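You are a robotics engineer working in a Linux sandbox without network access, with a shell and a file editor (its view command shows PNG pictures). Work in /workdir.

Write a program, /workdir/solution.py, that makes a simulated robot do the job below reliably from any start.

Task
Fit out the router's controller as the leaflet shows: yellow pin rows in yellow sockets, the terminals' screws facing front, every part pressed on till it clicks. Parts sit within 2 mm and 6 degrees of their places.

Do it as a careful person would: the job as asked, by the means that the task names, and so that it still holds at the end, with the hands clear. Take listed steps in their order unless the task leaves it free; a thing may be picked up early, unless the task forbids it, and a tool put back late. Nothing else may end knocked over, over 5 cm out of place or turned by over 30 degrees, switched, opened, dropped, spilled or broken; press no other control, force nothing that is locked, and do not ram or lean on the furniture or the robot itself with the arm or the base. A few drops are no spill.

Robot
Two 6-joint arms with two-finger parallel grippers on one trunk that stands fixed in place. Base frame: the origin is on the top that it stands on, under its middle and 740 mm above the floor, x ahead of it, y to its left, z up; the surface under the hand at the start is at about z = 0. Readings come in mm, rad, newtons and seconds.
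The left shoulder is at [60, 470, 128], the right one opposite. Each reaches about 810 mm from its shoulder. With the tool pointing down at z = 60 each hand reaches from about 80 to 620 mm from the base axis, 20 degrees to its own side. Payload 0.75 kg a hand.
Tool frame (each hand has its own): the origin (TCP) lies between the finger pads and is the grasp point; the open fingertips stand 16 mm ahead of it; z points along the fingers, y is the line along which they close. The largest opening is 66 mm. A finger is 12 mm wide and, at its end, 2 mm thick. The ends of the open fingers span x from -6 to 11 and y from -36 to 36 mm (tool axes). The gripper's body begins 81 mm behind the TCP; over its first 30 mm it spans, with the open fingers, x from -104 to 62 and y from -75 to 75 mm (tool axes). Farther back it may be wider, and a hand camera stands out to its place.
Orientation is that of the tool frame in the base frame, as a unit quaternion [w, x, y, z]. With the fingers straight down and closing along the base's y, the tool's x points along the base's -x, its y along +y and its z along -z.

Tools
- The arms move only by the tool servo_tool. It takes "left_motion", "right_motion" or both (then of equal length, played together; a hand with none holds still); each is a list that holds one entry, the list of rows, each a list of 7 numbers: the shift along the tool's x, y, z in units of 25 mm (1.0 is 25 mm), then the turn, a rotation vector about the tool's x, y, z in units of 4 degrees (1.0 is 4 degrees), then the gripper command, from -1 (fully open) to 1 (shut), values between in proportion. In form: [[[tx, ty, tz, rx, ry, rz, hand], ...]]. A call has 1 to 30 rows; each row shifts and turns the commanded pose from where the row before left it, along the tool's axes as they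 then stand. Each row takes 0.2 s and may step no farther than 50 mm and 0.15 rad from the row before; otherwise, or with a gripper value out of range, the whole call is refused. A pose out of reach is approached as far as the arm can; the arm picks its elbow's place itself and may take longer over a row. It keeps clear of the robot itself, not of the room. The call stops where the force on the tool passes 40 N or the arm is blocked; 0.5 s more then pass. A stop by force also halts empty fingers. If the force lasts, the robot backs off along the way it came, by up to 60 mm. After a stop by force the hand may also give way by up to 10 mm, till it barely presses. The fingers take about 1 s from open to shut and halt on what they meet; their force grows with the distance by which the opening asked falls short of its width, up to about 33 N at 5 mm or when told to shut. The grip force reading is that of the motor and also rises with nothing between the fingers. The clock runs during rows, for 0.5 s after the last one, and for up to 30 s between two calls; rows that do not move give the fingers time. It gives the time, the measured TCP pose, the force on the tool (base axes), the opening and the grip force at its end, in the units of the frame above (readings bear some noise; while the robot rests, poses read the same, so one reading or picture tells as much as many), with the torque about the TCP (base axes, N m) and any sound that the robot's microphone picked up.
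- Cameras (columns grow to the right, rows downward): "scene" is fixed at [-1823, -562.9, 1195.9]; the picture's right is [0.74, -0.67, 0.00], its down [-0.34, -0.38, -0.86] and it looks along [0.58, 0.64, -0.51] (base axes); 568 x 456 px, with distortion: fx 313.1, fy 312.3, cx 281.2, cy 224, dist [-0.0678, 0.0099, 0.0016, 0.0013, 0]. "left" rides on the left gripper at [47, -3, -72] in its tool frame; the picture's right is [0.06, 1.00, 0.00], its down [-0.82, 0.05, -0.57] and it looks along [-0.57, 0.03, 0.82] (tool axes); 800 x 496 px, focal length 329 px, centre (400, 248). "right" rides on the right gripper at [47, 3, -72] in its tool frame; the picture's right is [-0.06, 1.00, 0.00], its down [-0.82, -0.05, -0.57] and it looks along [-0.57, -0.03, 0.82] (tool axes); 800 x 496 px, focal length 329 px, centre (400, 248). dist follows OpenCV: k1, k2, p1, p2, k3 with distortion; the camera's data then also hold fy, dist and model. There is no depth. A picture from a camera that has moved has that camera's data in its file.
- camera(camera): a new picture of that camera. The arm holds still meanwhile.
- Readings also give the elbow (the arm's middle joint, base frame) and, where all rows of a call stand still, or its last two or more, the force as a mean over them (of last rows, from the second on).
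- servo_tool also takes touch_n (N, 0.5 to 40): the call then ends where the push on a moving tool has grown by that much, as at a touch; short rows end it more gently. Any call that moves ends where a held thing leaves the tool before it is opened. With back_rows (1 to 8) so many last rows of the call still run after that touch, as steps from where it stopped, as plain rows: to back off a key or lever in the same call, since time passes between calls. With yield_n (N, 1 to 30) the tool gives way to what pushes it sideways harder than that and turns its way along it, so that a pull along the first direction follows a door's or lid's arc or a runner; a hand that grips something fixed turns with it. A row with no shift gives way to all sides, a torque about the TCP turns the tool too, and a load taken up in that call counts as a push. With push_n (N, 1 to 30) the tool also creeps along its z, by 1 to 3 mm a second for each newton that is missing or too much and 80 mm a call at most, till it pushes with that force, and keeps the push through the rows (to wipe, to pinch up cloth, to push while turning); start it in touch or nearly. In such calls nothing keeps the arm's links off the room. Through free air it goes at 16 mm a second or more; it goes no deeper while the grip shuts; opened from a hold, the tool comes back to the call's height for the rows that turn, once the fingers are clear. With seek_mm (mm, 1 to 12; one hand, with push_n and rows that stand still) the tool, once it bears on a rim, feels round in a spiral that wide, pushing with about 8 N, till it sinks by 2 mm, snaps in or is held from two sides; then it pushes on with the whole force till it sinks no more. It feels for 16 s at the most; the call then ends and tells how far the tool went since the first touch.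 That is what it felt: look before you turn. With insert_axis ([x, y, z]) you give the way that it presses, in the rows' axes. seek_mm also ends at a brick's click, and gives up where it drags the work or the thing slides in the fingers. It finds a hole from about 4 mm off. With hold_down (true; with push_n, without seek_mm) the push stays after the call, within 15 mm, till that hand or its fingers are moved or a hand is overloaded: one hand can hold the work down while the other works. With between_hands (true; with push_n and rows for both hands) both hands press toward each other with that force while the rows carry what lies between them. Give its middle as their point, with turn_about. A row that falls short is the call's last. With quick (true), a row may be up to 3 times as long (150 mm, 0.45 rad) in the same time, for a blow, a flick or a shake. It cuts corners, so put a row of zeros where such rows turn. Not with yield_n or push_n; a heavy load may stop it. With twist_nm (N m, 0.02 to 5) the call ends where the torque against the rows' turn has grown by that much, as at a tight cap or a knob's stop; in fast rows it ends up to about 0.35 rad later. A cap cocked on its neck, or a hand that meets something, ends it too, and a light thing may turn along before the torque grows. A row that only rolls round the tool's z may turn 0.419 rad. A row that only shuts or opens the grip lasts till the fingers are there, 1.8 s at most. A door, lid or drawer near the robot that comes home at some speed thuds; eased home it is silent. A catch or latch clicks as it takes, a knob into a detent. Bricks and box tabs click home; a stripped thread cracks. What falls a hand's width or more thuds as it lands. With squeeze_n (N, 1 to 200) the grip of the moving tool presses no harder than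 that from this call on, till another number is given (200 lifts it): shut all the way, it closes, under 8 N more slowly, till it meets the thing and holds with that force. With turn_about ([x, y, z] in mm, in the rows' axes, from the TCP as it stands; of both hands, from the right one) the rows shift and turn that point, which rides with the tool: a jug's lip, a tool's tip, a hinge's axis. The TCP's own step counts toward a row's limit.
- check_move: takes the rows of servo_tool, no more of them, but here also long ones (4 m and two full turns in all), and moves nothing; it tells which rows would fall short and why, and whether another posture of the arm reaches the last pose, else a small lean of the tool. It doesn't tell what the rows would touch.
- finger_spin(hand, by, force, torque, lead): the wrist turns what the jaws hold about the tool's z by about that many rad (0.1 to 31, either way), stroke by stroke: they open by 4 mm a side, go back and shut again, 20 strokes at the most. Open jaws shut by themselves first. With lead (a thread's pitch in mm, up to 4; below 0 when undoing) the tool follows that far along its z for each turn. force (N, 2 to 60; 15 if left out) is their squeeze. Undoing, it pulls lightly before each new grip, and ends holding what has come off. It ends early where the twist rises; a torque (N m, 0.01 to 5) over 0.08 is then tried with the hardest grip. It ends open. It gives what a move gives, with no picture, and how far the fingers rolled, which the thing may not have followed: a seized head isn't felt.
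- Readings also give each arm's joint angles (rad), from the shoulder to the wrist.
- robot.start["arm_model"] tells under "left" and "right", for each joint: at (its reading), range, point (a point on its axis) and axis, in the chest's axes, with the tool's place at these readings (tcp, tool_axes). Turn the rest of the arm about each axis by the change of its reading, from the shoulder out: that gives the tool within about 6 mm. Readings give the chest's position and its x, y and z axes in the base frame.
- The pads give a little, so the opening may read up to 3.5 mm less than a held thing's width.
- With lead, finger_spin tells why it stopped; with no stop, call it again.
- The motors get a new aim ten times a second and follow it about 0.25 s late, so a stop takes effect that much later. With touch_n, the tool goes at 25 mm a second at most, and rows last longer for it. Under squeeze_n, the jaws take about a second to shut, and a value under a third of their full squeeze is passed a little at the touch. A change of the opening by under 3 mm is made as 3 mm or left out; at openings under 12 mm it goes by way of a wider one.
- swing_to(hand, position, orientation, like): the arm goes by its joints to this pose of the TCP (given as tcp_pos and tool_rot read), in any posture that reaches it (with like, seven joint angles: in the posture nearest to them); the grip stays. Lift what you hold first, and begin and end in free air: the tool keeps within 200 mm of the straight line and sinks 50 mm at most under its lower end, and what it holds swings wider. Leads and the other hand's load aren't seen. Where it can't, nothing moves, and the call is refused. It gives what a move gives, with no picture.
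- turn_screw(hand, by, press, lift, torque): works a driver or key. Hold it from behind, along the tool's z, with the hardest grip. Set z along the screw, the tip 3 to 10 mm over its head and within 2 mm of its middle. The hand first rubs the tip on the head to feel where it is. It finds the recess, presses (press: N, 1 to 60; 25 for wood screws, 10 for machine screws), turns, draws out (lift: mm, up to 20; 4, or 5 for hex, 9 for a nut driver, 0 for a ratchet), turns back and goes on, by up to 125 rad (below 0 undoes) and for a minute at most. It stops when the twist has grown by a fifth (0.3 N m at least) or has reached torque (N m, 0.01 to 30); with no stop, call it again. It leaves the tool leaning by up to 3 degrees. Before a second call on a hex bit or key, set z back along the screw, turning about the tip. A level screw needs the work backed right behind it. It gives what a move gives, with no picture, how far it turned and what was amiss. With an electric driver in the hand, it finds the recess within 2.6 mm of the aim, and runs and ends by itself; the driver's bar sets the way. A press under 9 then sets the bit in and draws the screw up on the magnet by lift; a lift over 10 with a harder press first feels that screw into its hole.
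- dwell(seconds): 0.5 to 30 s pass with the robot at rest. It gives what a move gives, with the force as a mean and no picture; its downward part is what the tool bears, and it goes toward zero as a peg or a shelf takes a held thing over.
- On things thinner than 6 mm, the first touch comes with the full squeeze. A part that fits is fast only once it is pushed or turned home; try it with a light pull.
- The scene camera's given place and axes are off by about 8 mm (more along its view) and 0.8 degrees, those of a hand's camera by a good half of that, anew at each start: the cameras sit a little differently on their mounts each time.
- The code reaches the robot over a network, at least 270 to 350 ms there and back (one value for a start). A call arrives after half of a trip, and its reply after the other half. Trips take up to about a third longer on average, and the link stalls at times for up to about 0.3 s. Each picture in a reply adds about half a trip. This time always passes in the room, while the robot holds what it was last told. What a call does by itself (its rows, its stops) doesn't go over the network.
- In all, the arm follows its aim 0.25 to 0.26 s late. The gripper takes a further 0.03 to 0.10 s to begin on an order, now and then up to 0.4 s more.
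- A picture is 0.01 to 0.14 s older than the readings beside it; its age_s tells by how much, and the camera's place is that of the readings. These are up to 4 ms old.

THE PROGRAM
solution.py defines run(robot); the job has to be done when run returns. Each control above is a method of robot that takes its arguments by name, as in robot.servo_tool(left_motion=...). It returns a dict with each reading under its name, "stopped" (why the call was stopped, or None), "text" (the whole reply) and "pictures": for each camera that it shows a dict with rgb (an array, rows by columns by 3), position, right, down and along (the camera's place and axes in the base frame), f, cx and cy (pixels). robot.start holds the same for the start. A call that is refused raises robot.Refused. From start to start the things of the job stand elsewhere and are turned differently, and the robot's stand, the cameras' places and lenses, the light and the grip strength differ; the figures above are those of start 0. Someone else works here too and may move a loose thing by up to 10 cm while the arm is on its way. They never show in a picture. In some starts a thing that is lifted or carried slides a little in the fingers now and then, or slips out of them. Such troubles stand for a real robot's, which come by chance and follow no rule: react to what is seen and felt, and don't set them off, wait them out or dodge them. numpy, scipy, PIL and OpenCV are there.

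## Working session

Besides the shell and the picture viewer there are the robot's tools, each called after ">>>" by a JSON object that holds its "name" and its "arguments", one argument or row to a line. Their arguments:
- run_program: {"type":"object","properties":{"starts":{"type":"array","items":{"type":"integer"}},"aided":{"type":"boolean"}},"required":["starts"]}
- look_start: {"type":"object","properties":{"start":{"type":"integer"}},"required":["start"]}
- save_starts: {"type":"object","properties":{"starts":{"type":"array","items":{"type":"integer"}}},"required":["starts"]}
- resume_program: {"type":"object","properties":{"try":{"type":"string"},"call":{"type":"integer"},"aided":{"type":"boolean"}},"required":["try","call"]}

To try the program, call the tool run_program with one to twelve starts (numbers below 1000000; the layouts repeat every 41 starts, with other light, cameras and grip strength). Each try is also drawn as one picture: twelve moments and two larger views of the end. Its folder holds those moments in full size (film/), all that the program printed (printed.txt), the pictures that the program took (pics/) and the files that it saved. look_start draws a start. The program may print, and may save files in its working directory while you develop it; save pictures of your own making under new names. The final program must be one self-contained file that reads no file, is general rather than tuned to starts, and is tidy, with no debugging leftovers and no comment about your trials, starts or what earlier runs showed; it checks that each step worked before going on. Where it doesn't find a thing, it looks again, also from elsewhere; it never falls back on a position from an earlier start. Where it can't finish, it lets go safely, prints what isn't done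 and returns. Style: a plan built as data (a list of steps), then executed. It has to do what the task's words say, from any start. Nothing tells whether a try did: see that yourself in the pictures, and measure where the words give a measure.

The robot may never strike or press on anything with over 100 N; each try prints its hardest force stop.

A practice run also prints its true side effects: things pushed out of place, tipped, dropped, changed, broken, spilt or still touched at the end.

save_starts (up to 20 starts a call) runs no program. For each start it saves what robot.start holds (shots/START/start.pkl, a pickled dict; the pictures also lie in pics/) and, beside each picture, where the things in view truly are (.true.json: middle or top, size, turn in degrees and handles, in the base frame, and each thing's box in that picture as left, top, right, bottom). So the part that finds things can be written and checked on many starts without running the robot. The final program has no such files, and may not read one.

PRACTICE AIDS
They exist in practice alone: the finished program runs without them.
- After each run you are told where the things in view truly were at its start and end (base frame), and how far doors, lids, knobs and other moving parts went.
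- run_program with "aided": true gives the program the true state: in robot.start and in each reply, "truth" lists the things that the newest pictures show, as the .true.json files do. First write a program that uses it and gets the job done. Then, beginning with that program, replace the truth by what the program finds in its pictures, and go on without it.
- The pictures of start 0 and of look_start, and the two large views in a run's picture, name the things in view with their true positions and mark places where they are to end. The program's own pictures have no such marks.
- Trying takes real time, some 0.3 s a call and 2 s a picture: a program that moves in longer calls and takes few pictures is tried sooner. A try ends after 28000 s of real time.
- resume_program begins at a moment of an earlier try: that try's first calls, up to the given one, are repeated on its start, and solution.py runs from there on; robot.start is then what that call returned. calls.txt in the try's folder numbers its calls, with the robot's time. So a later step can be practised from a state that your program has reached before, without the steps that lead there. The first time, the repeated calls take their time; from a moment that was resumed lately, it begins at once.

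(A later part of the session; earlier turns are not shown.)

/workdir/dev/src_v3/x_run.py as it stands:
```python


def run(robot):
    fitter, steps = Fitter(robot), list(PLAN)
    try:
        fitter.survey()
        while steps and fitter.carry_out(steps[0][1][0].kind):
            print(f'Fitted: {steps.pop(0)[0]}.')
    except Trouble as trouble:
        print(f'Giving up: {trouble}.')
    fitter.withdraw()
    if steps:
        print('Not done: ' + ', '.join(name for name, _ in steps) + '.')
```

```bash
cd /workdir/dev; cat src/j_planner.py src/m_plan.py src/x_run.py
```

```text
# ---------------------------------------------------------------- grasps

FINGERTIP = np.array([2.6, 0., 16.])


class Grasp:
    """A way to hold a part: the tool's pose in the part's frame, the width held, and how unsteady the hold is."""

    def __init__(self, T, width, cost=0.):
        self.T, self.width, self.cost = T, round(width, 1), cost

    def hand(self, *spares):
        return apply(self.T, np.concatenate([hand_corners(self.width + spares[0])]
                                            + [finger_corners(self.width + spare) for spare in spares[1:]]))


@functools.lru_cache(None)
def grasps(kind):
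    """All ways in which the fingertips can lie on one of a part's pads."""
    found, hull, grid = [], Solids(kind.hull), np.linspace(-.95, .95, 20)
    angles = range(-30, 31, 15) if kind.stands else range(-180, 180, 15)
    for axis, pad, cost in kind.pads:
        middle, half, along = pad.mean(0), np.ptp(pad, axis=0) / 2, EYE[1 - axis]
        face = middle + half * (grid[:, None, None] * along + grid[:, None] * UP).reshape(-1, 3)
        for angle, across in itertools.product(np.radians(angles), (EYE[axis], -EYE[axis])):
            ahead = along * np.sin(angle) - UP * np.cos(angle)
            R = np.array([np.cross(across, ahead), across, ahead]).T
            wide, width, deep = half @ np.abs(R) * [1, 2, 1]
            for depth, aside in itertools.product((3.3, 4.6, 6.5, 9, 12), (0,) if kind.stands else (0, -3.5, 3.5, -7, 7)):
                if depth > 2 * deep + 3 or abs(aside) > max(wide - 2, 0):
                    continue
                T = pose(R, middle + R @ ([aside, 0, depth - deep] - FINGERTIP))
                x, _, z = (FINGERTIP - apply(inv(T), face)).T
                touched = (z > 1.5) & (np.abs(x) < 4.7 + .28 * z)
                area = touched.mean() * 4 * half[2] * (half @ along)
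                if area > 9 and Solids(apply(T, finger_corners(width + 1, front=17))).clearance(hull, 1) > 0:
                    found.append(Grasp(T, width, cost + 28 / area + .05 * abs(face[touched].mean(0) @ along)))
    spins = kind.twins[:len(kind.twins) // 2] if kind.shape.round[0] else kind.twins[:1]
    return [Grasp(spin @ grasp.T, grasp.width, grasp.cost) for spin in spins for grasp in found]


# ---------------------------------------------------------------- planning

EASY_LOW = np.array([-2.9, -1.7, .58, -2.9, .22, -2.92])
EASY_HIGH = np.array([2.9, 1.16, 2.85, 2.9, 2.1, 2.92])
ROBOT = Solids(STAND)
OTHER = {'left': 'right', 'right': 'left'}
HOVER, STAND_OFF = 38., 60.
MEETING_TURNS = [rz(a) @ ry(tilt) @ rz(roll - a) @ DOWN for tilt in (0, 22, 45, 68, 90)
                 for a in range(0, 360 if tilt else 1, 30) for roll in range(0, 360, 20)]
MEETING_PLACES = [(x, y, 175) for x in (210, 280) for y in (-90, 0, 90)]


def strain(q):
    """How near the joints are to their ends; infinite beyond them."""
    room = -np.ones(1) if q is None else np.minimum(q - EASY_LOW, EASY_HIGH - q)
    return np.inf if room.min() < 0 else float((np.maximum(1 - room / .3, 0) ** 2).sum())


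def shortfall(value, wanted):
    return max(1 - value / wanted, 0) ** 2


def home(side):
    return pose(DOWN, (280, np.sign(SHOULDER[side][1]) * 390, 270))


class Option:
    """One arm's grasp of a part at some place, the opening to come and go with, and what speaks against it.

    approach is the tool's pose in the part's frame before the fingers shut; seat and twin tell where the part goes.
    """

    def __init__(self, cost, side, grasp, opening):
        self.cost, self.side, self.grasp, self.opening = cost, side, grasp, opening
        self.approach, self.seat, self.twin = grasp.T, None, None


def cheapest_first(options):
    return sorted(filter(None, options), key=lambda option: option.cost)


class Planner:
    """Works out grasps, hand-overs, views and routes that keep clear of everything known."""

    def __init__(self, scene, arms):
        self.scene, self.arms, self.calibration = scene, arms, scene.calibration

    def room(self, *without, arm=None):
        bodies = [SURROUNDINGS, STAND, self.scene.obstacles(*without, *(arm.part for arm in self.arms.values()))]
        if arm:
            other = self.arms[OTHER[arm.side]]
            bodies.append(other.bodies(other.q))
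        return Solids(np.concatenate(bodies))

    def reach(self, side, *poses):
        return max(strain(self.calibration.joints(side, T)) for T in poses)

    def option(self, side, place, grasp, room, slack=0.):
        """How well a hand can be on a part that rests at this place, if it can."""
        T = place @ grasp.T
        if T[2, 2] > -.76 or strain(inverse(side, T @ shift(z=-10))) > 9 and norm(T[:3, 3] - SHOULDER[side]) > 720:
            return None
        cost = grasp.cost + 4 * (1 + T[2, 2]) + self.reach(side, T, T @ shift(z=-HOVER), shift(z=HOVER) @ T)
        if cost == np.inf:
            return None
        cost += max(norm(T[:2, 3] - SHOULDER[side][:2]) - 540, 0) / 100
        body = Solids(apply(T, hand_corners(grasp.width + 8)[2:])).clearance(room, 15)
        tips = Solids(apply(T, finger_corners(grasp.width + 4.5))).clearance(room, 2)
        if body < 2 - slack or tips < .2 - slack:
            return None
        openings = []
        for spare, penalty in ((14, 0), (8.5, .35), (4.5, 1.2)):
            opening = min(grasp.width + spare, WIDEST)
            beside = Solids(apply(T, finger_corners(opening, front=13.5))).clearance(room, 3)
            openings.append((penalty + 2.5 * shortfall(beside, 2.7), opening))
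            if beside > 2.5:
                break
        penalty, opening = min(openings)
        penalty += 4 * shortfall(Solids(apply(T, HAND_BODY)).clearance(ROBOT, 40), 40)
        return Option(cost + penalty + shortfall(body, 15) + .4 * shortfall(tips, 2), side, grasp, opening)

    def picks(self, side, part, place, slack):
        """The ways to take a part from a place; one that leans may be taken askew, as the fingers will right it."""
        room, options = self.room(part), []
        for grasp in grasps(part.kind):
            slope = np.degrees(np.arcsin(np.clip((place @ grasp.T)[2, 1], -1, 1)))
            for skew in {0, np.clip(slope, -18, 18) * (8 < abs(slope) < 58)}:
                approach = grasp.T @ shift(z=13) @ pose(rx(skew)) @ shift(z=-13)
                option = self.option(side, place @ approach @ inv(grasp.T), grasp, room, slack)
                if option:
                    option.approach = approach
                    option.cost += abs(skew) / 14 + part.doubt(side, grasp)
                    options.append(option)
        return cheapest_first(options)

    def seating(self, side, grasp, seats, room, slack=0.):
        """The best of the seats for a part held in this way, if any can be reached."""
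        options = []
        for seat in seats:
            for twin in seat.kind.twins:
                option = self.option(side, self.scene.fixture('board') @ seat.T @ twin, grasp, room, slack)
                if option:
                    option.seat, option.twin = seat, twin
                    options.append(option)
        return min(options, key=lambda option: option.cost, default=None)

    def tamping(self, part, spot):
        """The best way to set the fingertips on a spot of a part's top."""
        width, room = {'cover': 42, 'fan': 24}.get(part.kind.name, 0), self.room(part)
        above = np.r_[spot + [0, .52 * width], 100]
        top = np.r_[spot, 100 - part.kind.shape.cast(above, np.array([[1e-4, 1e-4, -1]]))[0][0]]
        tips = [Grasp(pose(rz(a) @ ry(tilt) @ DOWN, top) @ shift(*-FINGERTIP), width)
                for a in range(0, 360, 90) for tilt in (0, -15, 15)]
        options = cheapest_first(self.option(side, part.T, grasp, room, 2) for side in self.arms for grasp in tips)
        if not options:
            raise Trouble(f'the top of the {part.kind.name} cannot be reached')
        return options[0]

    def seatings(self, side, part, seats):
        room = self.room(part)
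        options = [self.seating(side, grasp, seats, room) for grasp in grasps(part.kind) if grasp.T[2, 2] < -.76]
        for option in filter(None, options):
            option.cost += part.doubt(side, option.grasp)
        return cheapest_first(options)

    def blocker(self, seats, held=None):
        """A loose part that is in the way of these seats, if there is one."""
        above = Solids([apply(self.scene.fixture('board') @ shift(z=z) @ seat.T, seat.kind.hull) for seat in seats for z in (0, 15)])
        near = [(Solids(part.hull).clearance(above, 60), part) for part in self.scene.loose()
                if part.trust > .3 and part is not held]
        distance, part = min(near, key=lambda pair: pair[0], default=(60, None))
        if distance < 8 or (distance < 60 and not any(self.seatings(side, Part(seats[0].kind), seats) for side in self.arms)):
            return part
        return None

    @staticmethod
    def crossing(giver, taker):
        """The cost of two hands holding one part at once, and the opening that the second comes with."""
        if giver.T[:3, 2] @ taker.T[:3, 2] > .4:
            return np.inf, None
        first, choices = Solids(giver.hand(2, 9)), []
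        for spare, penalty in ((14, 0), (9, .35)):
            hand = taker.hand(spare, 2)
            fingers = Solids(hand).clearance(first, 4)
            if fingers > .8:
                body = Solids(hand[4:-2]).clearance(first, 20)
                choices.append((penalty + 2.5 * shortfall(fingers, 4) + shortfall(body, 20), taker.width + spare))
            if not .8 < fingers < 3:
                break
        return min(choices, default=(np.inf, None))

    def best_pair(self, firsts, seconds, tries=2500):
        """The cheapest pair of a giver's and a taker's option, with the taker's opening for the hand-over."""
        best = (np.inf, None, None, None)
        pairs = [(a.cost + b.cost, a, b) for a in firsts for b in seconds if a.grasp.T[:3, 2] @ b.grasp.T[:3, 2] < .4]
        for cost, a, b in sorted(pairs, key=lambda pair: pair[0])[:tries]:
            if cost > best[0] - .15:
                break
            extra, opening = self.crossing(a.grasp, b.grasp)
            if cost + extra < best[0]:
                best = cost + extra, a, b, opening
        return best

    def from_table(self, part, place, seats):
        """The best way to pick a part up, counting what has to follow: its cost and the option."""
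        ways, room = [], self.room(part)
        for slack in (0, 1.2, 2.4):
            picks = {side: self.picks(side, part, place, slack) for side in self.arms}
            if any(picks.values()):
                break
        for side, options in picks.items():
            for pick in options:
                if ways and pick.cost + pick.grasp.cost > min(way[0] for way in ways):
                    break
                seating = self.seating(side, pick.grasp, seats, room) if pick.grasp.T[2, 2] < -.76 else None
                ways.append((pick.cost + (seating.cost if seating else 12 + pick.cost), pick))
        for side, options in picks.items():
            if options and not part.kind.stands and min(way[0] for way in ways) > 6:
                cost, pick, _, _ = self.best_pair(options, self.seatings(OTHER[side], part, seats))
                ways.append((cost + 3, pick))
        return min(ways, key=lambda way: way[0], default=(np.inf, None))

    def free_spots(self, part):
        """Level places with room around them, those that both hands reach well first."""
        room, spots = self.room(), []
        size = part.kind.shape.radius + 3
        for x, y in itertools.product(range(90, 460, 30), range(-360, 361, 30)):
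            corners = block((x - size, x + size), (y - size, y + size), (0, 1))
            level = self.scene.ground(corners[0])
            if all(self.scene.ground(corner) == level for corner in corners[:4]):
                near = np.maximum(room.low - [x, y, 0], [x, y, 0] - room.high)[room.high[:, 2] > level + 1, :2]
                spare = norm(np.maximum(near, 0)).min() - size
                if spare > 0 and norm(self.scene.fixture('board')[:2, 3] - [x, y]) > 120:
                    spots.append((6 * shortfall(spare, 50) + np.hypot((x - 240) / 200, y / 130), (x, y, level)))
        return [spot for _, spot in sorted(spots)]

    def depot(self, arm, grasp):
        """Where and how to lay a held part down so that it is easy to take from there: its pose, and the option."""
        part, room, choices = arm.part, self.room(), []
        middle, seats = part.kind.shape.middle, self.scene.open_seats(part.kind)
        for rank, spot in enumerate(self.free_spots(part)):
            for R in STANDING[::6] if part.kind.stands else FLAT[::3]:
                points = (part.kind.hull.reshape(-1, 3) - middle) @ R.T
                lowest = points[:, 2].min()
                place = pose(R, np.add(spot, -lowest * UP) - R @ middle)
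                option = self.option(arm.side, place, grasp, room, 1.5)
                if option:
                    footing = np.ptp(points[points[:, 2] < lowest + 2.5, :2] @ R[:2], axis=0)
                    option.cost += .1 * rank + 12 * (np.sort(footing)[1] < -.6 * lowest) + 2 * (R[2, 2] < .9)
                    choices.append((place, option))
            if choices and rank > 2:
                break
        best, back = [], None if choices else self.option(arm.side, part.found_at, grasp, room, 3)
        if back:
            return part.found_at, back
        for place, option in sorted(choices, key=lambda choice: choice[1].cost):
            if len(best) < 6 and all(gap(place, other)[1] > 40 for _, other, _ in best):
                best.append((option.cost + min(self.from_table(part, place, seats)[0], 40), place, option))
        if not best:
            raise Trouble(f'there is no room to lay the {part.kind.name} down')
        return min(best, key=lambda choice: choice[0])[1:]

    def meeting(self, giver, taker, grasp):
        """Where to hold a part so that the other hand can take it with this grasp: the giver's readings."""
        between, choices = inv(grasp.T) @ inv(giver.hold), []
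        for R, place in itertools.product(MEETING_TURNS, MEETING_PLACES):
            T = pose(R, place)
            given = T @ between
            if given[2, 2] < .3 and given[1, 2] * SHOULDER[giver.side][1] < 150:
                qs = inverse(taker.side, T), inverse(giver.side, given)
                cost = sum(map(strain, qs))
                if cost < np.inf:
                    choices.append((cost + .5 * R[2, 2] + sum(.1 * q[3] ** 2 + .03 * q[5] ** 2 + .5 * shortfall(q[4], .9)
                                                              for q in qs), T, given))
        room = self.room()
        for _, T, given in sorted(choices, key=lambda choice: choice[0])[:60]:
            if (self.reach(taker.side, T, T @ shift(z=-STAND_OFF)) < 1.5
                    and self.reach(giver.side, given, given @ shift(z=-STAND_OFF)) < 1.5):
                qs = self.calibration.joints(giver.side, given), self.calibration.joints(taker.side, T)
                a, b = giver.bodies(qs[0]), taker.bodies(qs[1])
                if (min(Solids(a).clearance(room), Solids(b).clearance(room)) > 24
                        and min(Solids(a[:1]).clearance(Solids(b)), Solids(b[:1]).clearance(Solids(a))) > 24):
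                    return qs[0]
        raise Trouble('the hands cannot meet')

    def view(self, centre, distance, earlier, part=None, holder=None):
        """An arm and its readings for a clear, slanting look at a place, unlike the earlier directions.

        A part that is held is looked at by the other arm, from low down and across the holder's line of sight.
        """
        choices, arms, tilts = [], self.arms.values(), (-25, -10, 5, 20, 35)
        room = screen = self.room(part)
        if holder:
            arms, tilts = [self.arms[OTHER[holder.side]]], (20, 30, 40)
            now = holder.bodies(holder.q)
            screen = Solids(np.concatenate([room.corners, now[:-len(part.kind.hull)]]))
            room = Solids(np.concatenate([room.corners, now + 15 * UP, now - 25 * UP, now - HOVER * holder.tool[:3, 2]]))
        points = centre + (CORNERS * [40, 40, 0] if part is None else
                           .35 * np.ptp(part.kind.shape.points, axis=0) * CORNERS @ part.T[:3, :3].T)
        for arm, yaw, tilt in itertools.product(arms, range(-180, 180, 20), tilts):
            R, mount = rz(yaw) @ ry(-tilt) @ DOWN, self.scene.mounts[arm.side]
            line = R @ ry(-28) @ UP
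            T = pose(R, centre - distance * line - R @ mount[:3, 3])
            q = self.calibration.joints(arm.side, T)
            if strain(q) < np.inf:
                cost = strain(q) + abs(tilt - 7) / 25 + .15 * np.abs(q - arm.q).sum() + norm(T[:2, 3] - SHOULDER[arm.side][:2]) / 400
                cost += sum(2 * shortfall(norm(line - other), .7) for other in earlier)
                if holder:
                    cost += 4 * (1 - abs(line @ holder.tool[:3, 1]))
                elif part and 'terminal' in part.kind.name:
                    cost += 1.5 * (1 - abs(line @ part.T[:3, 0]))
                choices.append((cost + 4 * screen.hide((T @ mount)[:3, 3], points).mean(), arm, q, line))
        for _, arm, q, line in sorted(choices, key=lambda choice: choice[0]):
            bodies = Solids(arm.bodies(q, WIDEST))
            if bodies.clearance(room) > 16 and bodies.clearance(ROBOT, 40) > 30:
                return arm, q, line
        raise Trouble('there is no clear view')

    def route(self, arm, goal):
        """Joint readings to go through, one after the other, so as to keep clear of everything."""
        room = self.room(arm=arm)
        ends = [(self.calibration.tool(arm.side, q), Solids(arm.bodies(q)).clearance(room)) for q in (arm.q, goal)]

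        def around(T):
            moves = [shift(z=45) @ T, T @ shift(z=-60), shift(z=110) @ T,
                     shift(*(70 * unit(home(arm.side)[:3, 3] - T[:3, 3]) + 50 * UP)) @ T]
            return [q for q in (self.calibration.joints(arm.side, T) for T in moves) if strain(q) < np.inf]

        @functools.lru_cache(None)
        def clear(i, j):
            for q in np.linspace(nodes[i], nodes[j], 3 + int(np.abs(nodes[i] - nodes[j]) @ [30, 30, 22, 12, 12, 7]))[1:]:
                at = self.calibration.tool(arm.side, q)
                need = min([20] + [had - 2.5 + .25 * max(gap(T, at)[0] - 4, 0) for T, had in ends])
                if Solids(arm.bodies(q)).clearance(room, 21) < need:
                    return False
            return True

        leaving, coming = around(ends[0][0]), around(ends[1][0])
        hubs = [np.r_[inverse(arm.side, shift(x, -np.sign(SHOULDER[arm.side][1]) * y) @ home(arm.side))[:5], roll]
                for x, y in ((0, 0), (-50, 170)) for roll in ((arm.q[5] + goal[5]) / 2, arm.q[5], goal[5])]
        nodes, first = [arm.q, goal, *leaving, *hubs, *coming], np.cumsum([2, len(leaving), len(hubs), len(coming)])
        stages = [[()] + [(i,) for i in range(a, b)] for a, b in zip(first, first[1:])]
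        paths = [(0, *a, *b, *c, 1) for a, b, c in itertools.product(*stages)]
        for path in sorted(paths, key=lambda path: sum(.4 + np.abs(nodes[i] - nodes[j]).max() for i, j in zip(path, path[1:]))):
            if all(clear(i, j) for i, j in zip(path, path[1:])):
                return [nodes[i] for i in path[1:]]
        trees, chance = ({0: (0,)}, {1: (1,)}), np.random.default_rng(len(nodes))
        for turn in range(1200):
            tree, other = trees[turn % 2], trees[1 - turn % 2]
            i = chance.choice(list(tree))
            nodes.append(nodes[i] + chance.normal(0, [1, .7, 1, 1.5, 1.5, 1.5]) * chance.choice([.04, .12, .3]))
            new = len(nodes) - 1
            if strain(nodes[new]) < np.inf and clear(i, new):
                tree[new] = tree[i] + (new,)
                j = min(other, key=lambda j: norm(nodes[j] - nodes[new]))
                if clear(new, j):
                    path = tree[new] + other[j][::-1]
                    return [nodes[i] for i in (path[::-1] if turn % 2 else path)[1:]]
        raise Trouble(f'the {arm.side} arm has no clear way')


# ---------------------------------------------------------------- the plan, in the leaflet's order

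PLAN = [
    ('fit the stepper drivers', Fitter.fit, ['driver']),
    ('fit the processor module', Fitter.fit, ['module']),
    ('fit the relay', Fitter.fit, ['relay']),
    ('fit the fuse', Fitter.fit, ['fuse']),
    ('fit the motor terminals', Fitter.fit, ['motor terminal']),
    ('fit the power terminal', Fitter.fit, ['power terminal']),
    ('check the parts on the board', Fitter.review, []),
    ('fit the cover', Fitter.fit, ['cover']),
    ('fit the fan', Fitter.fit, ['fan']),
    ('fit the speed knob', Fitter.fit, ['knob']),
]


def run(robot):
    fitter, steps = Fitter(robot), list(PLAN)
    try:
        fitter.survey()
        while steps:
            name, action, arguments = steps[0]
            action(fitter, *arguments)
            print(f'Done: {name}.')
            steps.pop(0)
    except Trouble as trouble:
        print(f'Giving up: {trouble}.')
    fitter.withdraw()
    if steps:
        print('Not done: ' + ', '.join(name for name, _, _ in steps) + '.')
```

```bash
cd /workdir/dev; cat src/k_cell.py
```

```text
# ---------------------------------------------------------------- looking and moving

SURVEY = [(430, 280, 280, 0, 0), (300, 250, 280, 0, 0), (170, 250, 280, 0, -8), (220, 300, 260, -150, 0), (260, 170, 250, -80, 0)]
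SEARCH = [np.array([x, y, 0.]) for x in (70, 260, 460) for y in (-380, -190, 0, 190, 380)]
UPRIGHT = np.cos(np.radians(7))
ASSEMBLY = Shape(board_pieces() + [(*p[:2], p[2] + 16, p[3], p[4] + 41.2, *p[5:]) for p in cover_pieces()], 2.5)


def along(T, covariance):
    """A covariance given in a frame's own axes, in the outer ones."""
    B = np.kron(np.eye(2), T[:3, :3])
    return B @ covariance @ B.T


class Cell:
    """The robot at its table: gets its hands to places and finds things."""

    def __init__(self, robot):
        self.scene = Scene()
        self.arms = {side: Arm(robot, side, self.scene.calibration) for side in SHOULDER}
        self.planner = Planner(self.scene, self.arms)
        self.searched = []

    def other(self, arm):
        return self.arms[OTHER[arm.side]]

    def look(self, arm, masking=True):
        shot, other = arm.shoot(), self.other(arm)
        shot.develop(self.scene.greys[arm.side])
        self.scene.place(shot, other.bodies(other.q) if masking else NOTHING)
        return shot

    def park(self, arm):
        if gap(arm.tool, home(arm.side))[0] > 25:
            self.travel(arm, home(arm.side), False)

    def travel(self, arm, goal, make_way=True):
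        """Take an arm through free air to a tool pose or to joint readings."""
        q = goal if goal.ndim == 1 else self.scene.calibration.joints(arm.side, goal)
        if q is None:
            raise Trouble(f'the {arm.side} arm does not reach')
        if make_way:
            self.park(self.other(arm))
        if not arm.sure:
            arm.settle()
        for via in self.planner.route(arm, q):
            arm.sweep(via)

    def survey(self):
        """Look the table over with both hands, calibrate the arms and find the parts."""
        scene, shots = self.scene, []
        for arm in sorted(self.arms.values(), key=lambda arm: -abs(arm.tool[1, 3])):
            self.travel(arm, shift(z=15) @ home(arm.side), False)
        for side, arm in self.arms.items():
            sign, own = np.sign(SHOULDER[side][1]), []
            for x, y, z, yaw, tilt in SURVEY:
                self.travel(arm, inverse(side, pose(rz(sign * yaw) @ ry(-tilt) @ DOWN, (x, sign * y, z))))
                own.append(arm.shoot())
                DEBUG('survey', own[-1])
            self.park(arm)
            scene.greys[side] = table_grey([shot.rgb for shot in own])
            for shot in own:
                shot.develop(scene.greys[side])
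            scene.mounts[side] = fit_fingers(np.max([shot.image for shot in own], 0), arm.mount, arm.opening)[0]
            shots += own
        scene.calibrate(shots)
        if scene.fixture('board') is None:
            raise Trouble('the board is not in sight')
        scene.find_leaflet(shots)
        for shot in shots:
            scene.notice(shot)
        DEBUG('surveyed', None, scene=scene)

    def find(self, kind):
        """The likeliest loose part of a kind; if none is known, the table is searched, from where one was last missed."""
        missed = [part.centre * [1, 1, 0] for part in self.scene.mistaken if part.kind is kind][-1:]
        for _ in range(2 * len(SEARCH)):
            if self.scene.loose(kind):
                return min(self.scene.loose(kind), key=lambda part: part.failures - part.trust)

            def lines(point):
                return [line for other, place, line in self.searched if other is kind and norm(place - point) < 40]

            point = min(missed + SEARCH, key=lambda point: (len(lines(point)), norm(point - (missed or [[260, 0, 0]])[0])))
            self.searched.append((kind, point, UP))
            try:
                arm, q, line = self.planner.view(point, 250, lines(point))
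            except Trouble:
                continue
            self.searched[-1] = kind, point, line
            arm.width = WIDEST
            self.travel(arm, q)
            shot = self.look(arm)
            self.scene.notice(shot, .25)
            DEBUG('search', shot, scene=self.scene)
        raise Trouble(f'no {kind.name} is to be found')

    def observe(self, part, lines):
        """Bring a hand to where it has a good view of a part, from a direction that is not among these yet."""
        arm, q, line = self.planner.view(part.centre, 235 if part.kind.name == 'cover' else 150, lines, part)
        lines.append(line)
        arm.width = WIDEST
        self.travel(arm, q)
        return arm

    def examine(self, part):
        """Look closely at a part, from other sides if need be, till its pose is certain."""
        scene, kind, lines, keyed = self.scene, part.kind, [], 'terminal' in part.kind.name
        part.trust = part.facing = 0.
        for _ in range(4):
            shot = self.look(self.observe(part, lines))
            seen = scene.locate(kind, shot, part.centre, part.T, 4)
            DEBUG('examine', shot, kind=kind, seen=seen, before=part.T)
            if seen.trust > max(part.trust - .1, .4):
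                if keyed and gap(seen.T @ pose(rz(180)), part.T)[1] < 20:
                    seen.T = seen.T @ pose(rz(180))
                part.facing *= gap(seen.T, part.T)[1] < 20
                part.update(seen)
                if keyed:
                    part.face(shot)
                    DEBUG('facing', None, facing=part.facing)
            if part.trust > .62 and (part.facing > 1 or not keyed):
                break
            if part.trust == 0 and seen.trust < .1 * len(lines):
                break
        if part.trust == 0:
            scene.parts.remove(part)
            scene.mistaken.append(part)
        for neighbour in scene.loose():
            if neighbour is not part and norm(neighbour.centre - part.centre) < 75 and neighbour.distance > 200:
                seen = scene.locate(neighbour.kind, shot, neighbour.centre, neighbour.T)
                if seen.trust > .45:
                    neighbour.update(seen)
        scene.notice(shot, .42)
        if part not in scene.parts:
            raise Trouble(f'the {kind.name} is not where it was')
        if part.T[2, 2] > UPRIGHT:
            part.T = nudge(part.T, np.r_[0, 0, 0, lean(part.T)], part.centre)

    def inspect(self, arm, shot=None, others=NOTHING, fresh=False):
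        """Measure how a freshly taken part sits in the fingers; later, change that only if it has clearly slid or swung."""
        part, shot = arm.part, shot or self.look(arm)
        part.T, points = shot.tool @ arm.hold, part.kind.hull.reshape(-1, 3)
        firm = along(shot.tool, spread([.6, .4, .6], [1, 1.5, 1]) if fresh else spread(.03, .1))
        seen = Sighting(part.kind, shot, part.T, firm, None, others, 4)
        loose = along(shot.tool, spread([1, .4, 1], [1, 5, 1])) + spread([0, 0, 2], 0)
        slid = self.scene.follow(part, shot, loose, 5, others)
        if slid.trust < .4:
            swings = [rot(np.radians(a) * shot.tool[:3, 1]) for a in range(-90, 91, 6)]
            swung = self.scene.follow(part, shot, loose, 14, others, swings)
            slid = swung if swung.trust > slid.trust + .15 else slid
        moved = norm(shot.pixels(apply(slid.T, points)) - shot.pixels(apply(seen.T, points))).max()
        gain = slid.score / max(seen.score, 1)
        if moved > 2 and slid.score > seen.score + .12 * abs(seen.score):
            seen, fresh = slid, True
        DEBUG('inspect', shot, kind=part.kind, seen=seen, before=part.T, px=moved, gain=gain)
        if seen.trust < .15:
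            raise Trouble(f'the {part.kind.name} is not in the hand as expected')
        if fresh:
            part.T, arm.hold = seen.T, inv(shot.tool) @ seen.T

    def sight_board(self, shot, part, board):
        """Fit the board to a picture that shows a part at it: its pose, and the bodies on it that may hide the part."""
        scene = self.scene
        rest = [other for other in scene.parts if other is not part]
        covers = [other for other in rest if other.seat and other.kind.name == 'cover']
        hulls = np.concatenate([other.hull for other in scene.parts if other not in covers])
        before = board
        board, _, edges = shot.fit(ASSEMBLY if covers else BOARD, board, spread(3, 1), (10, 7, 5, 3, 2, 2), hulls)
        DEBUG('board', shot, T=board, before=before, edges=edges, covered=bool(covers))
        if edges < .35:
            raise Trouble('the board is not clearly seen')
        fixed = board @ inv(scene.fixture('board'))
        alike = [apply(fixed, other.hull) for other in rest if set(other.kind.colours) & set(part.kind.colours)]
        shot.plain[scene.board_mask(shot, part.kind, board) | shot.covered(np.concatenate([NOTHING] + alike), 3)] = .08
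        return board, np.concatenate([apply(board, BOARD_HULL)] + [apply(fixed, other.hull) for other in rest if other.seat])

    def post(self, arm):
        """Bring the other hand to where it sees the held part and the board from the side; None if it can't get there."""
        for distance in (220, 260, 320):
            try:
                watcher, q, _ = self.planner.view(arm.part.centre - 8 * UP, distance, [], arm.part, arm)
                watcher.width = WIDEST
                self.travel(watcher, q, False)
                return watcher
            except Trouble:
                continue
        return None

    def witness(self, watcher, arm, board):
        """Put a hold right by what the other hand sees, mainly along the holding hand's own line of sight."""
        part, shot = arm.part, self.look(watcher, masking=False)
        hand = apply(arm.tool, np.concatenate([finger_outline(arm.opening + 1), HAND_BODY]))
        self.scene.place(shot, hand)
        there, others = self.sight_board(shot, part, self.scene.fixture('board'))
        across = there @ inv(board)
        self.scene.place(shot, apply(across, hand))
        part.T = across @ part.T
        seen = self.scene.follow(part, shot, along(arm.tool @ pose(ry(-28)), spread([.4, .3, 2], [1, 4, 1])), 5, others)
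        DEBUG('witness', shot, kind=part.kind, seen=seen, before=part.T)
        part.T = inv(across) @ (seen.T if seen.trust > .25 else part.T)
        arm.hold = inv(arm.tool) @ part.T

    def gauge(self, arm, option, board, watcher):
        """The board's pose as an arm has to take it, and how far the held part's lower corners are from their places."""
        part = arm.part
        part.T = arm.tool @ arm.hold
        if part.kind.name != 'cover' or not watcher:
            shot = self.look(arm)
            board, others = self.sight_board(shot, part, board)
            self.inspect(arm, shot, others)
        if watcher:
            self.witness(watcher, arm, board)
        miss = apply(inv(board @ option.seat.T) @ part.T, part.kind.foot) - apply(option.twin, part.kind.foot)
        DEBUG('gauge', None, miss=miss.mean(0), worst=norm(miss[:, :2]).max(), tilt=np.ptp(miss[:, 2]))
        return board, miss

    def check(self, arm, part):
        """How far a part in its socket is above its place, and its slope along its x and y; None if it isn't seen there."""
        scene, shot, middle = self.scene, self.look(arm), part.kind.shape.middle
        part.T = scene.goal(part.socket)
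        try:
            board, others = self.sight_board(shot, part, scene.fixture('board'))
        except Trouble:
            return None
        ideal = part.T = board @ part.socket.seat.T @ part.socket.twin
        seen = scene.follow(part, shot, spread([.25, .25, 3], [4, 4, 1]), 4, others)
        DEBUG('check', shot, kind=part.kind, seen=seen, before=part.T)
        part.T, stands = scene.goal(part.socket), inv(ideal) @ seen.T
        moved = apply(stands, middle) - middle
        return np.r_[moved[2], stands[2, :2]] if seen.trust > .3 and norm(moved[:2]) < 2.5 else None
```

```bash
cd /workdir/dev; cat src/l_job.py
```

```text
# ---------------------------------------------------------------- handling the parts

PROBES = np.array([(0, 0), (0, 0), (0, .9), (0, -.9), (.9, 0), (-.9, 0)])
FORCES = (9, 16, 23, 29, 38)
SLOPE = np.radians(4.5)


class Fitter(Cell):
    """Picks parts up, passes them from hand to hand and presses them into their seats."""

    def steer(self, arm, part, approach, backs, span, others=lambda: NOTHING):
        """Bring a hand to a pose on a part, looking at the part before each stretch of the way."""
        for back in backs:
            shot = self.look(arm, masking=False)
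            tilt = .1 if part.T[2, 2] > UPRIGHT and not self.other(arm).part else span / 3
            seen = self.scene.follow(part, shot, spread(span / 4, [tilt, tilt, span / 3]), span, others())
            DEBUG('close_in', shot, kind=part.kind, seen=seen, before=part.T)
            if seen.trust < .3 or gap(seen.T, part.T)[1] > 15:
                raise Trouble(f'the {part.kind.name} is not as expected')
            part.T, span = seen.T, 5
            arm.slide(part.T @ approach @ shift(z=-back))

    def take(self, arm, part, option):
        goal, width = part.T @ option.approach, option.grasp.width
        for _ in range(3):
            if (np.abs(apply(inv(goal), arm.tool[:3, 3])) < [1.3, 1.5, 1.]).all():
                break
            arm.slide(goal, free=False)
        miss = unstep(inv(goal) @ arm.tool)
        arm.grip(0)
        DEBUG('gripped', None, opening=arm.opening, width=width, miss=miss[:3])
        if not max(width - 4.5, .6) < arm.opening < width + 2.5:
            raise Trouble(f'the grip on the {part.kind.name} is not right')
        arm.part, arm.hold = part, inv(option.grasp.T @ step(miss * [1, 0, 1, 0, 1, 0]))

    def release(self, arm, opening, back=HOVER):
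        arm.part = None
        arm.grip(opening)
        arm.slide(arm.tool @ shift(z=-back))

    def pick(self, part, option):
        arm = self.arms[option.side]
        DEBUG('PICK', None, kind=part.kind, side=arm.side, cost=option.cost, at=part.centre.round(), tilt=np.degrees(np.arccos(part.T[2, 2])), width=option.grasp.width, opening=option.opening, lean=np.degrees(np.arccos(-(part.T @ option.approach)[2, 2])))
        arm.width = option.opening
        self.travel(arm, part.T @ option.approach @ shift(z=-HOVER))
        self.steer(arm, part, option.approach, (15, 0), 10)
        self.take(arm, part, option)
        if not part.socket:
            part.found_at = part.T
        arm.slide(shift(z=HOVER) @ arm.tool)
        self.inspect(arm, fresh=True)

    def hand_over(self, giver, option, opening):
        taker, part = self.other(giver), giver.part
        DEBUG('PASS', None, kind=part.kind, side=taker.side, cost=option.cost, width=option.grasp.width, opening=opening)
        self.travel(giver, self.planner.meeting(giver, taker, option.grasp))
        self.inspect(giver)
        taker.width = opening
        self.travel(taker, part.T @ option.approach @ shift(z=-STAND_OFF), False)
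        fingers = apply(inv(giver.hold), finger_outline(giver.opening + 2))
        self.steer(taker, part, option.approach, (32, 15, 0), 24, lambda: apply(part.T, fingers))
        self.take(taker, part, option)
        self.release(giver, giver.opening + 10, STAND_OFF)
        self.park(giver)
        self.inspect(taker, fresh=True)

    def put_down(self, arm):
        part = arm.part
        place, option = self.planner.depot(arm, arm.grasp)
        DEBUG('PUT', None, kind=part.kind, side=arm.side, place=f6(place))
        self.travel(arm, shift(z=HOVER) @ place @ inv(arm.hold))
        arm.slide(shift(z=-1) @ place @ inv(arm.hold), free=False)
        part.T, part.trust, part.socket = place, .7, None
        self.release(arm, option.opening)

    def push(self, arm, point, depth=np.inf):
        """Press harder and harder till it clicks, gives by the depth or slips sideways, and let up; tells of a click."""
        start, clicks = arm.tool[:3, 3], arm.clicks
        try:
            for force in FORCES:
                moved = arm.tool[:3, 3] - start
                if arm.clicks > clicks or -moved[2] > depth or norm(moved[:2]) > 2.5:
                    break
                arm.press(force, point, (-moved[0], -moved[1], -1))
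                DEBUG('pressed', None, force=force, clicks=arm.clicks - clicks, z=arm.tool[2, 3])
            arm.press(0, point)
        except Trouble:
            pass
        return arm.clicks > clicks

    def insert(self, arm, option):
        """Set the held part on its socket and press it, till it clicks or at least stands well in."""
        part, seat, clicks = arm.part, option.seat, arm.clicks
        board, place, drift, watcher = self.scene.fixture('board'), seat.T @ option.twin, np.zeros(2), None

        def goal(height, aside):
            if not self.planner.option(arm.side, self.scene.goal(option), arm.grasp, self.planner.room(), 3):
                raise Trouble(f'the {part.kind.name} has slid in the fingers')
            return board @ shift(*aside, seat.entry + height) @ place @ inv(arm.hold)

        self.travel(arm, goal(22, drift))
        for attempt, probe in enumerate(PROBES):
            if attempt == (0 if part.kind.name in ('cover', 'fuse') else 1):
                watcher = self.post(arm)
            if not attempt:
                board = self.gauge(arm, option, board, watcher)[0]
            arm.slide(goal(7, probe + drift))
            board = self.gauge(arm, option, board, watcher)[0]
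            for allowed in (.7, .8, .9, 1.1, 1.4, 1.8):
                arm.slide(goal(2.5, probe + drift))
                arm.slide(goal(-2.5, probe + drift), free=False)
                if arm.clicks > clicks:
                    return
                miss = self.gauge(arm, option, board, watcher)[1]
                if norm(miss[:, :2] - probe).max() < allowed or miss[:, 2].max() < seat.entry - 2.5:
                    break
                drift -= .5 * np.clip(miss[:, :2].mean(0) - probe, -1.5, 1.5)
            else:
                break
            if self.push(arm, apply(part.T, part.kind.shape.middle * UP)):
                return
            miss = self.gauge(arm, option, board, watcher)[1]
            if miss[:, 2].max() < seat.entry - 2.5 and norm(miss[:, :2].mean(0)) < 1.5:
                return
        raise Trouble(f'the {part.kind.name} does not go in')

    def tamp(self, part, height, slope=np.zeros(2)):
        """Press on a part in its socket with the fingertips: on its middle, or on its high side till that is level.

        Gives the arm, and whether it clicked.
        """
        spot = .85 * np.abs(part.kind.foot[:, :2]).max(0) * unit(slope)
        part.T = self.scene.goal(part.socket) @ shift(z=height) @ pose(rot(np.array([slope[1], -slope[0], 0])))
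        part.tamps += 1
        option = self.planner.tamping(part, spot)
        arm = self.arms[option.side]
        DEBUG('TAMP', None, kind=part.kind, side=arm.side, cost=option.cost, spot=spot)
        arm.width = option.grasp.width
        self.travel(arm, part.T @ option.approach @ shift(z=-HOVER))
        self.steer(arm, part, option.approach, (15, 6), 6)
        clicks = arm.clicks
        arm.slide(shift(z=-2) @ part.T @ option.approach, free=False)
        if arm.clicks == clicks:
            self.push(arm, apply(arm.tool, FINGERTIP), slope @ spot or np.inf)
        self.release(arm, arm.width + 20)
        return arm, arm.clicks > clicks

    def level(self, part, arm=None):
        """See that a part that is home stands level; a fault that two views agree on is pressed out."""
        lines, faults = [], []
        for _ in range(7):
            stands, arm = self.check(arm or self.observe(part, lines), part), None
            DEBUG('STANDS', None, kind=part.kind, stands=np.r_[stands[0], np.degrees(stands[1:])] if stands is not None else None)
            if stands is None:
                continue
            faults.append(stands)
            height, *slope = np.mean(faults, 0)
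            if height < 3.5 and norm(np.array(slope)) < SLOPE:
                return
            if len(faults) == 2:
                self.tamp(part, height, np.array(slope) * (norm(np.array(slope)) > SLOPE and not part.kind.stands))
                lines, faults = [], []
        print(f'The {part.kind.name} could not be seen to stand level.')

    def finish(self, part, arm, clicked):
        """Make sure that a part that has been let go in its socket is home."""
        if not clicked:
            arm, clicked = self.tamp(part, 2)
        DEBUG('SEATED', None, clicked=clicked)
        if not clicked:
            stands = self.check(self.observe(part, []), part)
            if stands is None or stands[0] > 1.2 or part.tamps < 2:
                raise Trouble(f'the {part.kind.name} has not clicked')
        part.seat, part.T = part.socket.seat, self.scene.goal(part.socket)
        self.level(part, arm if clicked and part.kind.name != 'cover' else None)

    def seat(self, arm, option):
        part, clicks = arm.part, arm.clicks
        DEBUG('SEAT', None, kind=part.kind, side=arm.side, cost=option.cost, y=option.seat.T[1, 3], opening=option.opening, tool=f6(option.twin @ inv(arm.hold)))
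        part.socket, part.tamps = option, 0
        try:
            self.insert(arm, option)
        except Trouble:
            if arm.clicks == clicks:
                raise
        self.release(arm, option.opening)
        self.finish(part, arm, arm.clicks > clicks)

    def fetch(self, seats):
        """Pick up a part for these seats, or else what is in the way; one that stands in its socket is pressed first."""
        part, boxed_in = self.planner.blocker(seats) or self.find(seats[0].kind), []
        while part:
            before = part.T
            stands = self.check(self.observe(part, []), part) if part.socket else None
            if stands is None:
                part.T, part.socket = before, None
                self.examine(part)
            elif part.tamps < 2:
                return self.finish(part, None, False)
            else:
                part.T = part.T @ shift(z=stands[0])
            option = self.planner.from_table(part, part.T, self.scene.open_seats(part.kind))[1]
            part.failures += 1
            if option:
                part.tried.append((option.side, option.grasp.T))
                part.passes = 0
                return self.pick(part, option)
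            boxed_in.append(part)
            near = [other for other in self.scene.loose() if other not in boxed_in and norm(other.centre - part.centre) < 60]
            part = min(near, key=lambda other: norm(other.centre - boxed_in[-1].centre), default=None)
        raise Trouble(f'there is no way to take hold of the {boxed_in[0].kind.name}')

    def advance(self, seats):
        """Take the next step toward filling one of these seats."""
        arm = next((arm for arm in self.arms.values() if arm.part), None)
        if arm is None:
            return self.fetch(seats)
        part, planner = arm.part, self.planner
        part.passes += 1
        if part.kind is not seats[0].kind or part.passes > 4 or planner.blocker(seats, part):
            return self.put_down(arm)
        direct = planner.seating(arm.side, arm.grasp, seats, planner.room(), 1.5)
        if not part.kind.stands and part.passes < 4 and (direct is None or direct.cost > 4 + part.passes):
            cost, _, option, opening = planner.best_pair([Option(0, arm.side, arm.grasp, 0)],
                                                         planner.seatings(OTHER[arm.side], part, seats))
            if option and (direct is None or cost + 3 < direct.cost):
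                part.tried.append((option.side, option.grasp.T))
                return self.hand_over(arm, option, opening)
        if direct is None:
            return self.put_down(arm)
        part.passes += 1
        return self.seat(arm, direct)

    def recover(self):
        """After a mishap: find out what the hands hold, and back them off from whatever they are near."""
        for arm in sorted(self.arms.values(), key=lambda arm: bool(arm.part)):
            part = arm.part
            try:
                if part:
                    arm.grip(0)
                    part.T = arm.tool @ arm.hold
                    if arm.opening < 1:
                        print(f'The {part.kind.name} has slipped out of the fingers.')
                        arm.part, part.T = None, shift(z=self.scene.ground(part.centre) + 8 - part.centre[2]) @ part.T
                if not arm.part and arm.width == 0:
                    arm.grip(arm.opening + 10)
                if Solids(arm.bodies(arm.q)).clearance(self.planner.room(arm=arm)) < 12:
                    arm.slide(shift(z=25) @ arm.tool if arm.part else arm.tool @ shift(z=-HOVER))
                if arm.part:
                    self.inspect(arm)
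            except Trouble as trouble:
                print(f'While backing off, {trouble}.')

    def attempt(self, action, subject):
        try:
            action(subject)
        except Trouble as trouble:
            print(f'Backing off: {trouble}.')
            self.recover()

    def fit(self, name):
        """Fill all seats of one kind of part."""
        scene, kind = self.scene, KINDS[name]
        for _ in range(25 * len(scene.open_seats(kind))):
            if scene.open_seats(kind):
                self.attempt(self.advance, scene.open_seats(kind))
        if scene.open_seats(kind):
            raise Trouble(f'the {name} could not be fitted')
        scene.parts = [part for part in scene.parts if part not in scene.loose(kind)]

    def review(self):
        """Look at every fitted part once more, as fitting its neighbours may have tilted it."""
        for part in [part for part in self.scene.parts if part.seat]:
            self.attempt(self.level, part)

    def withdraw(self):
        """Lay down whatever is still held and take both hands away."""
        for arm in list(self.arms.values()) * 2:
            try:
                if arm.part:
                    self.put_down(arm)
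                self.park(arm)
            except Trouble:
                self.recover()
```

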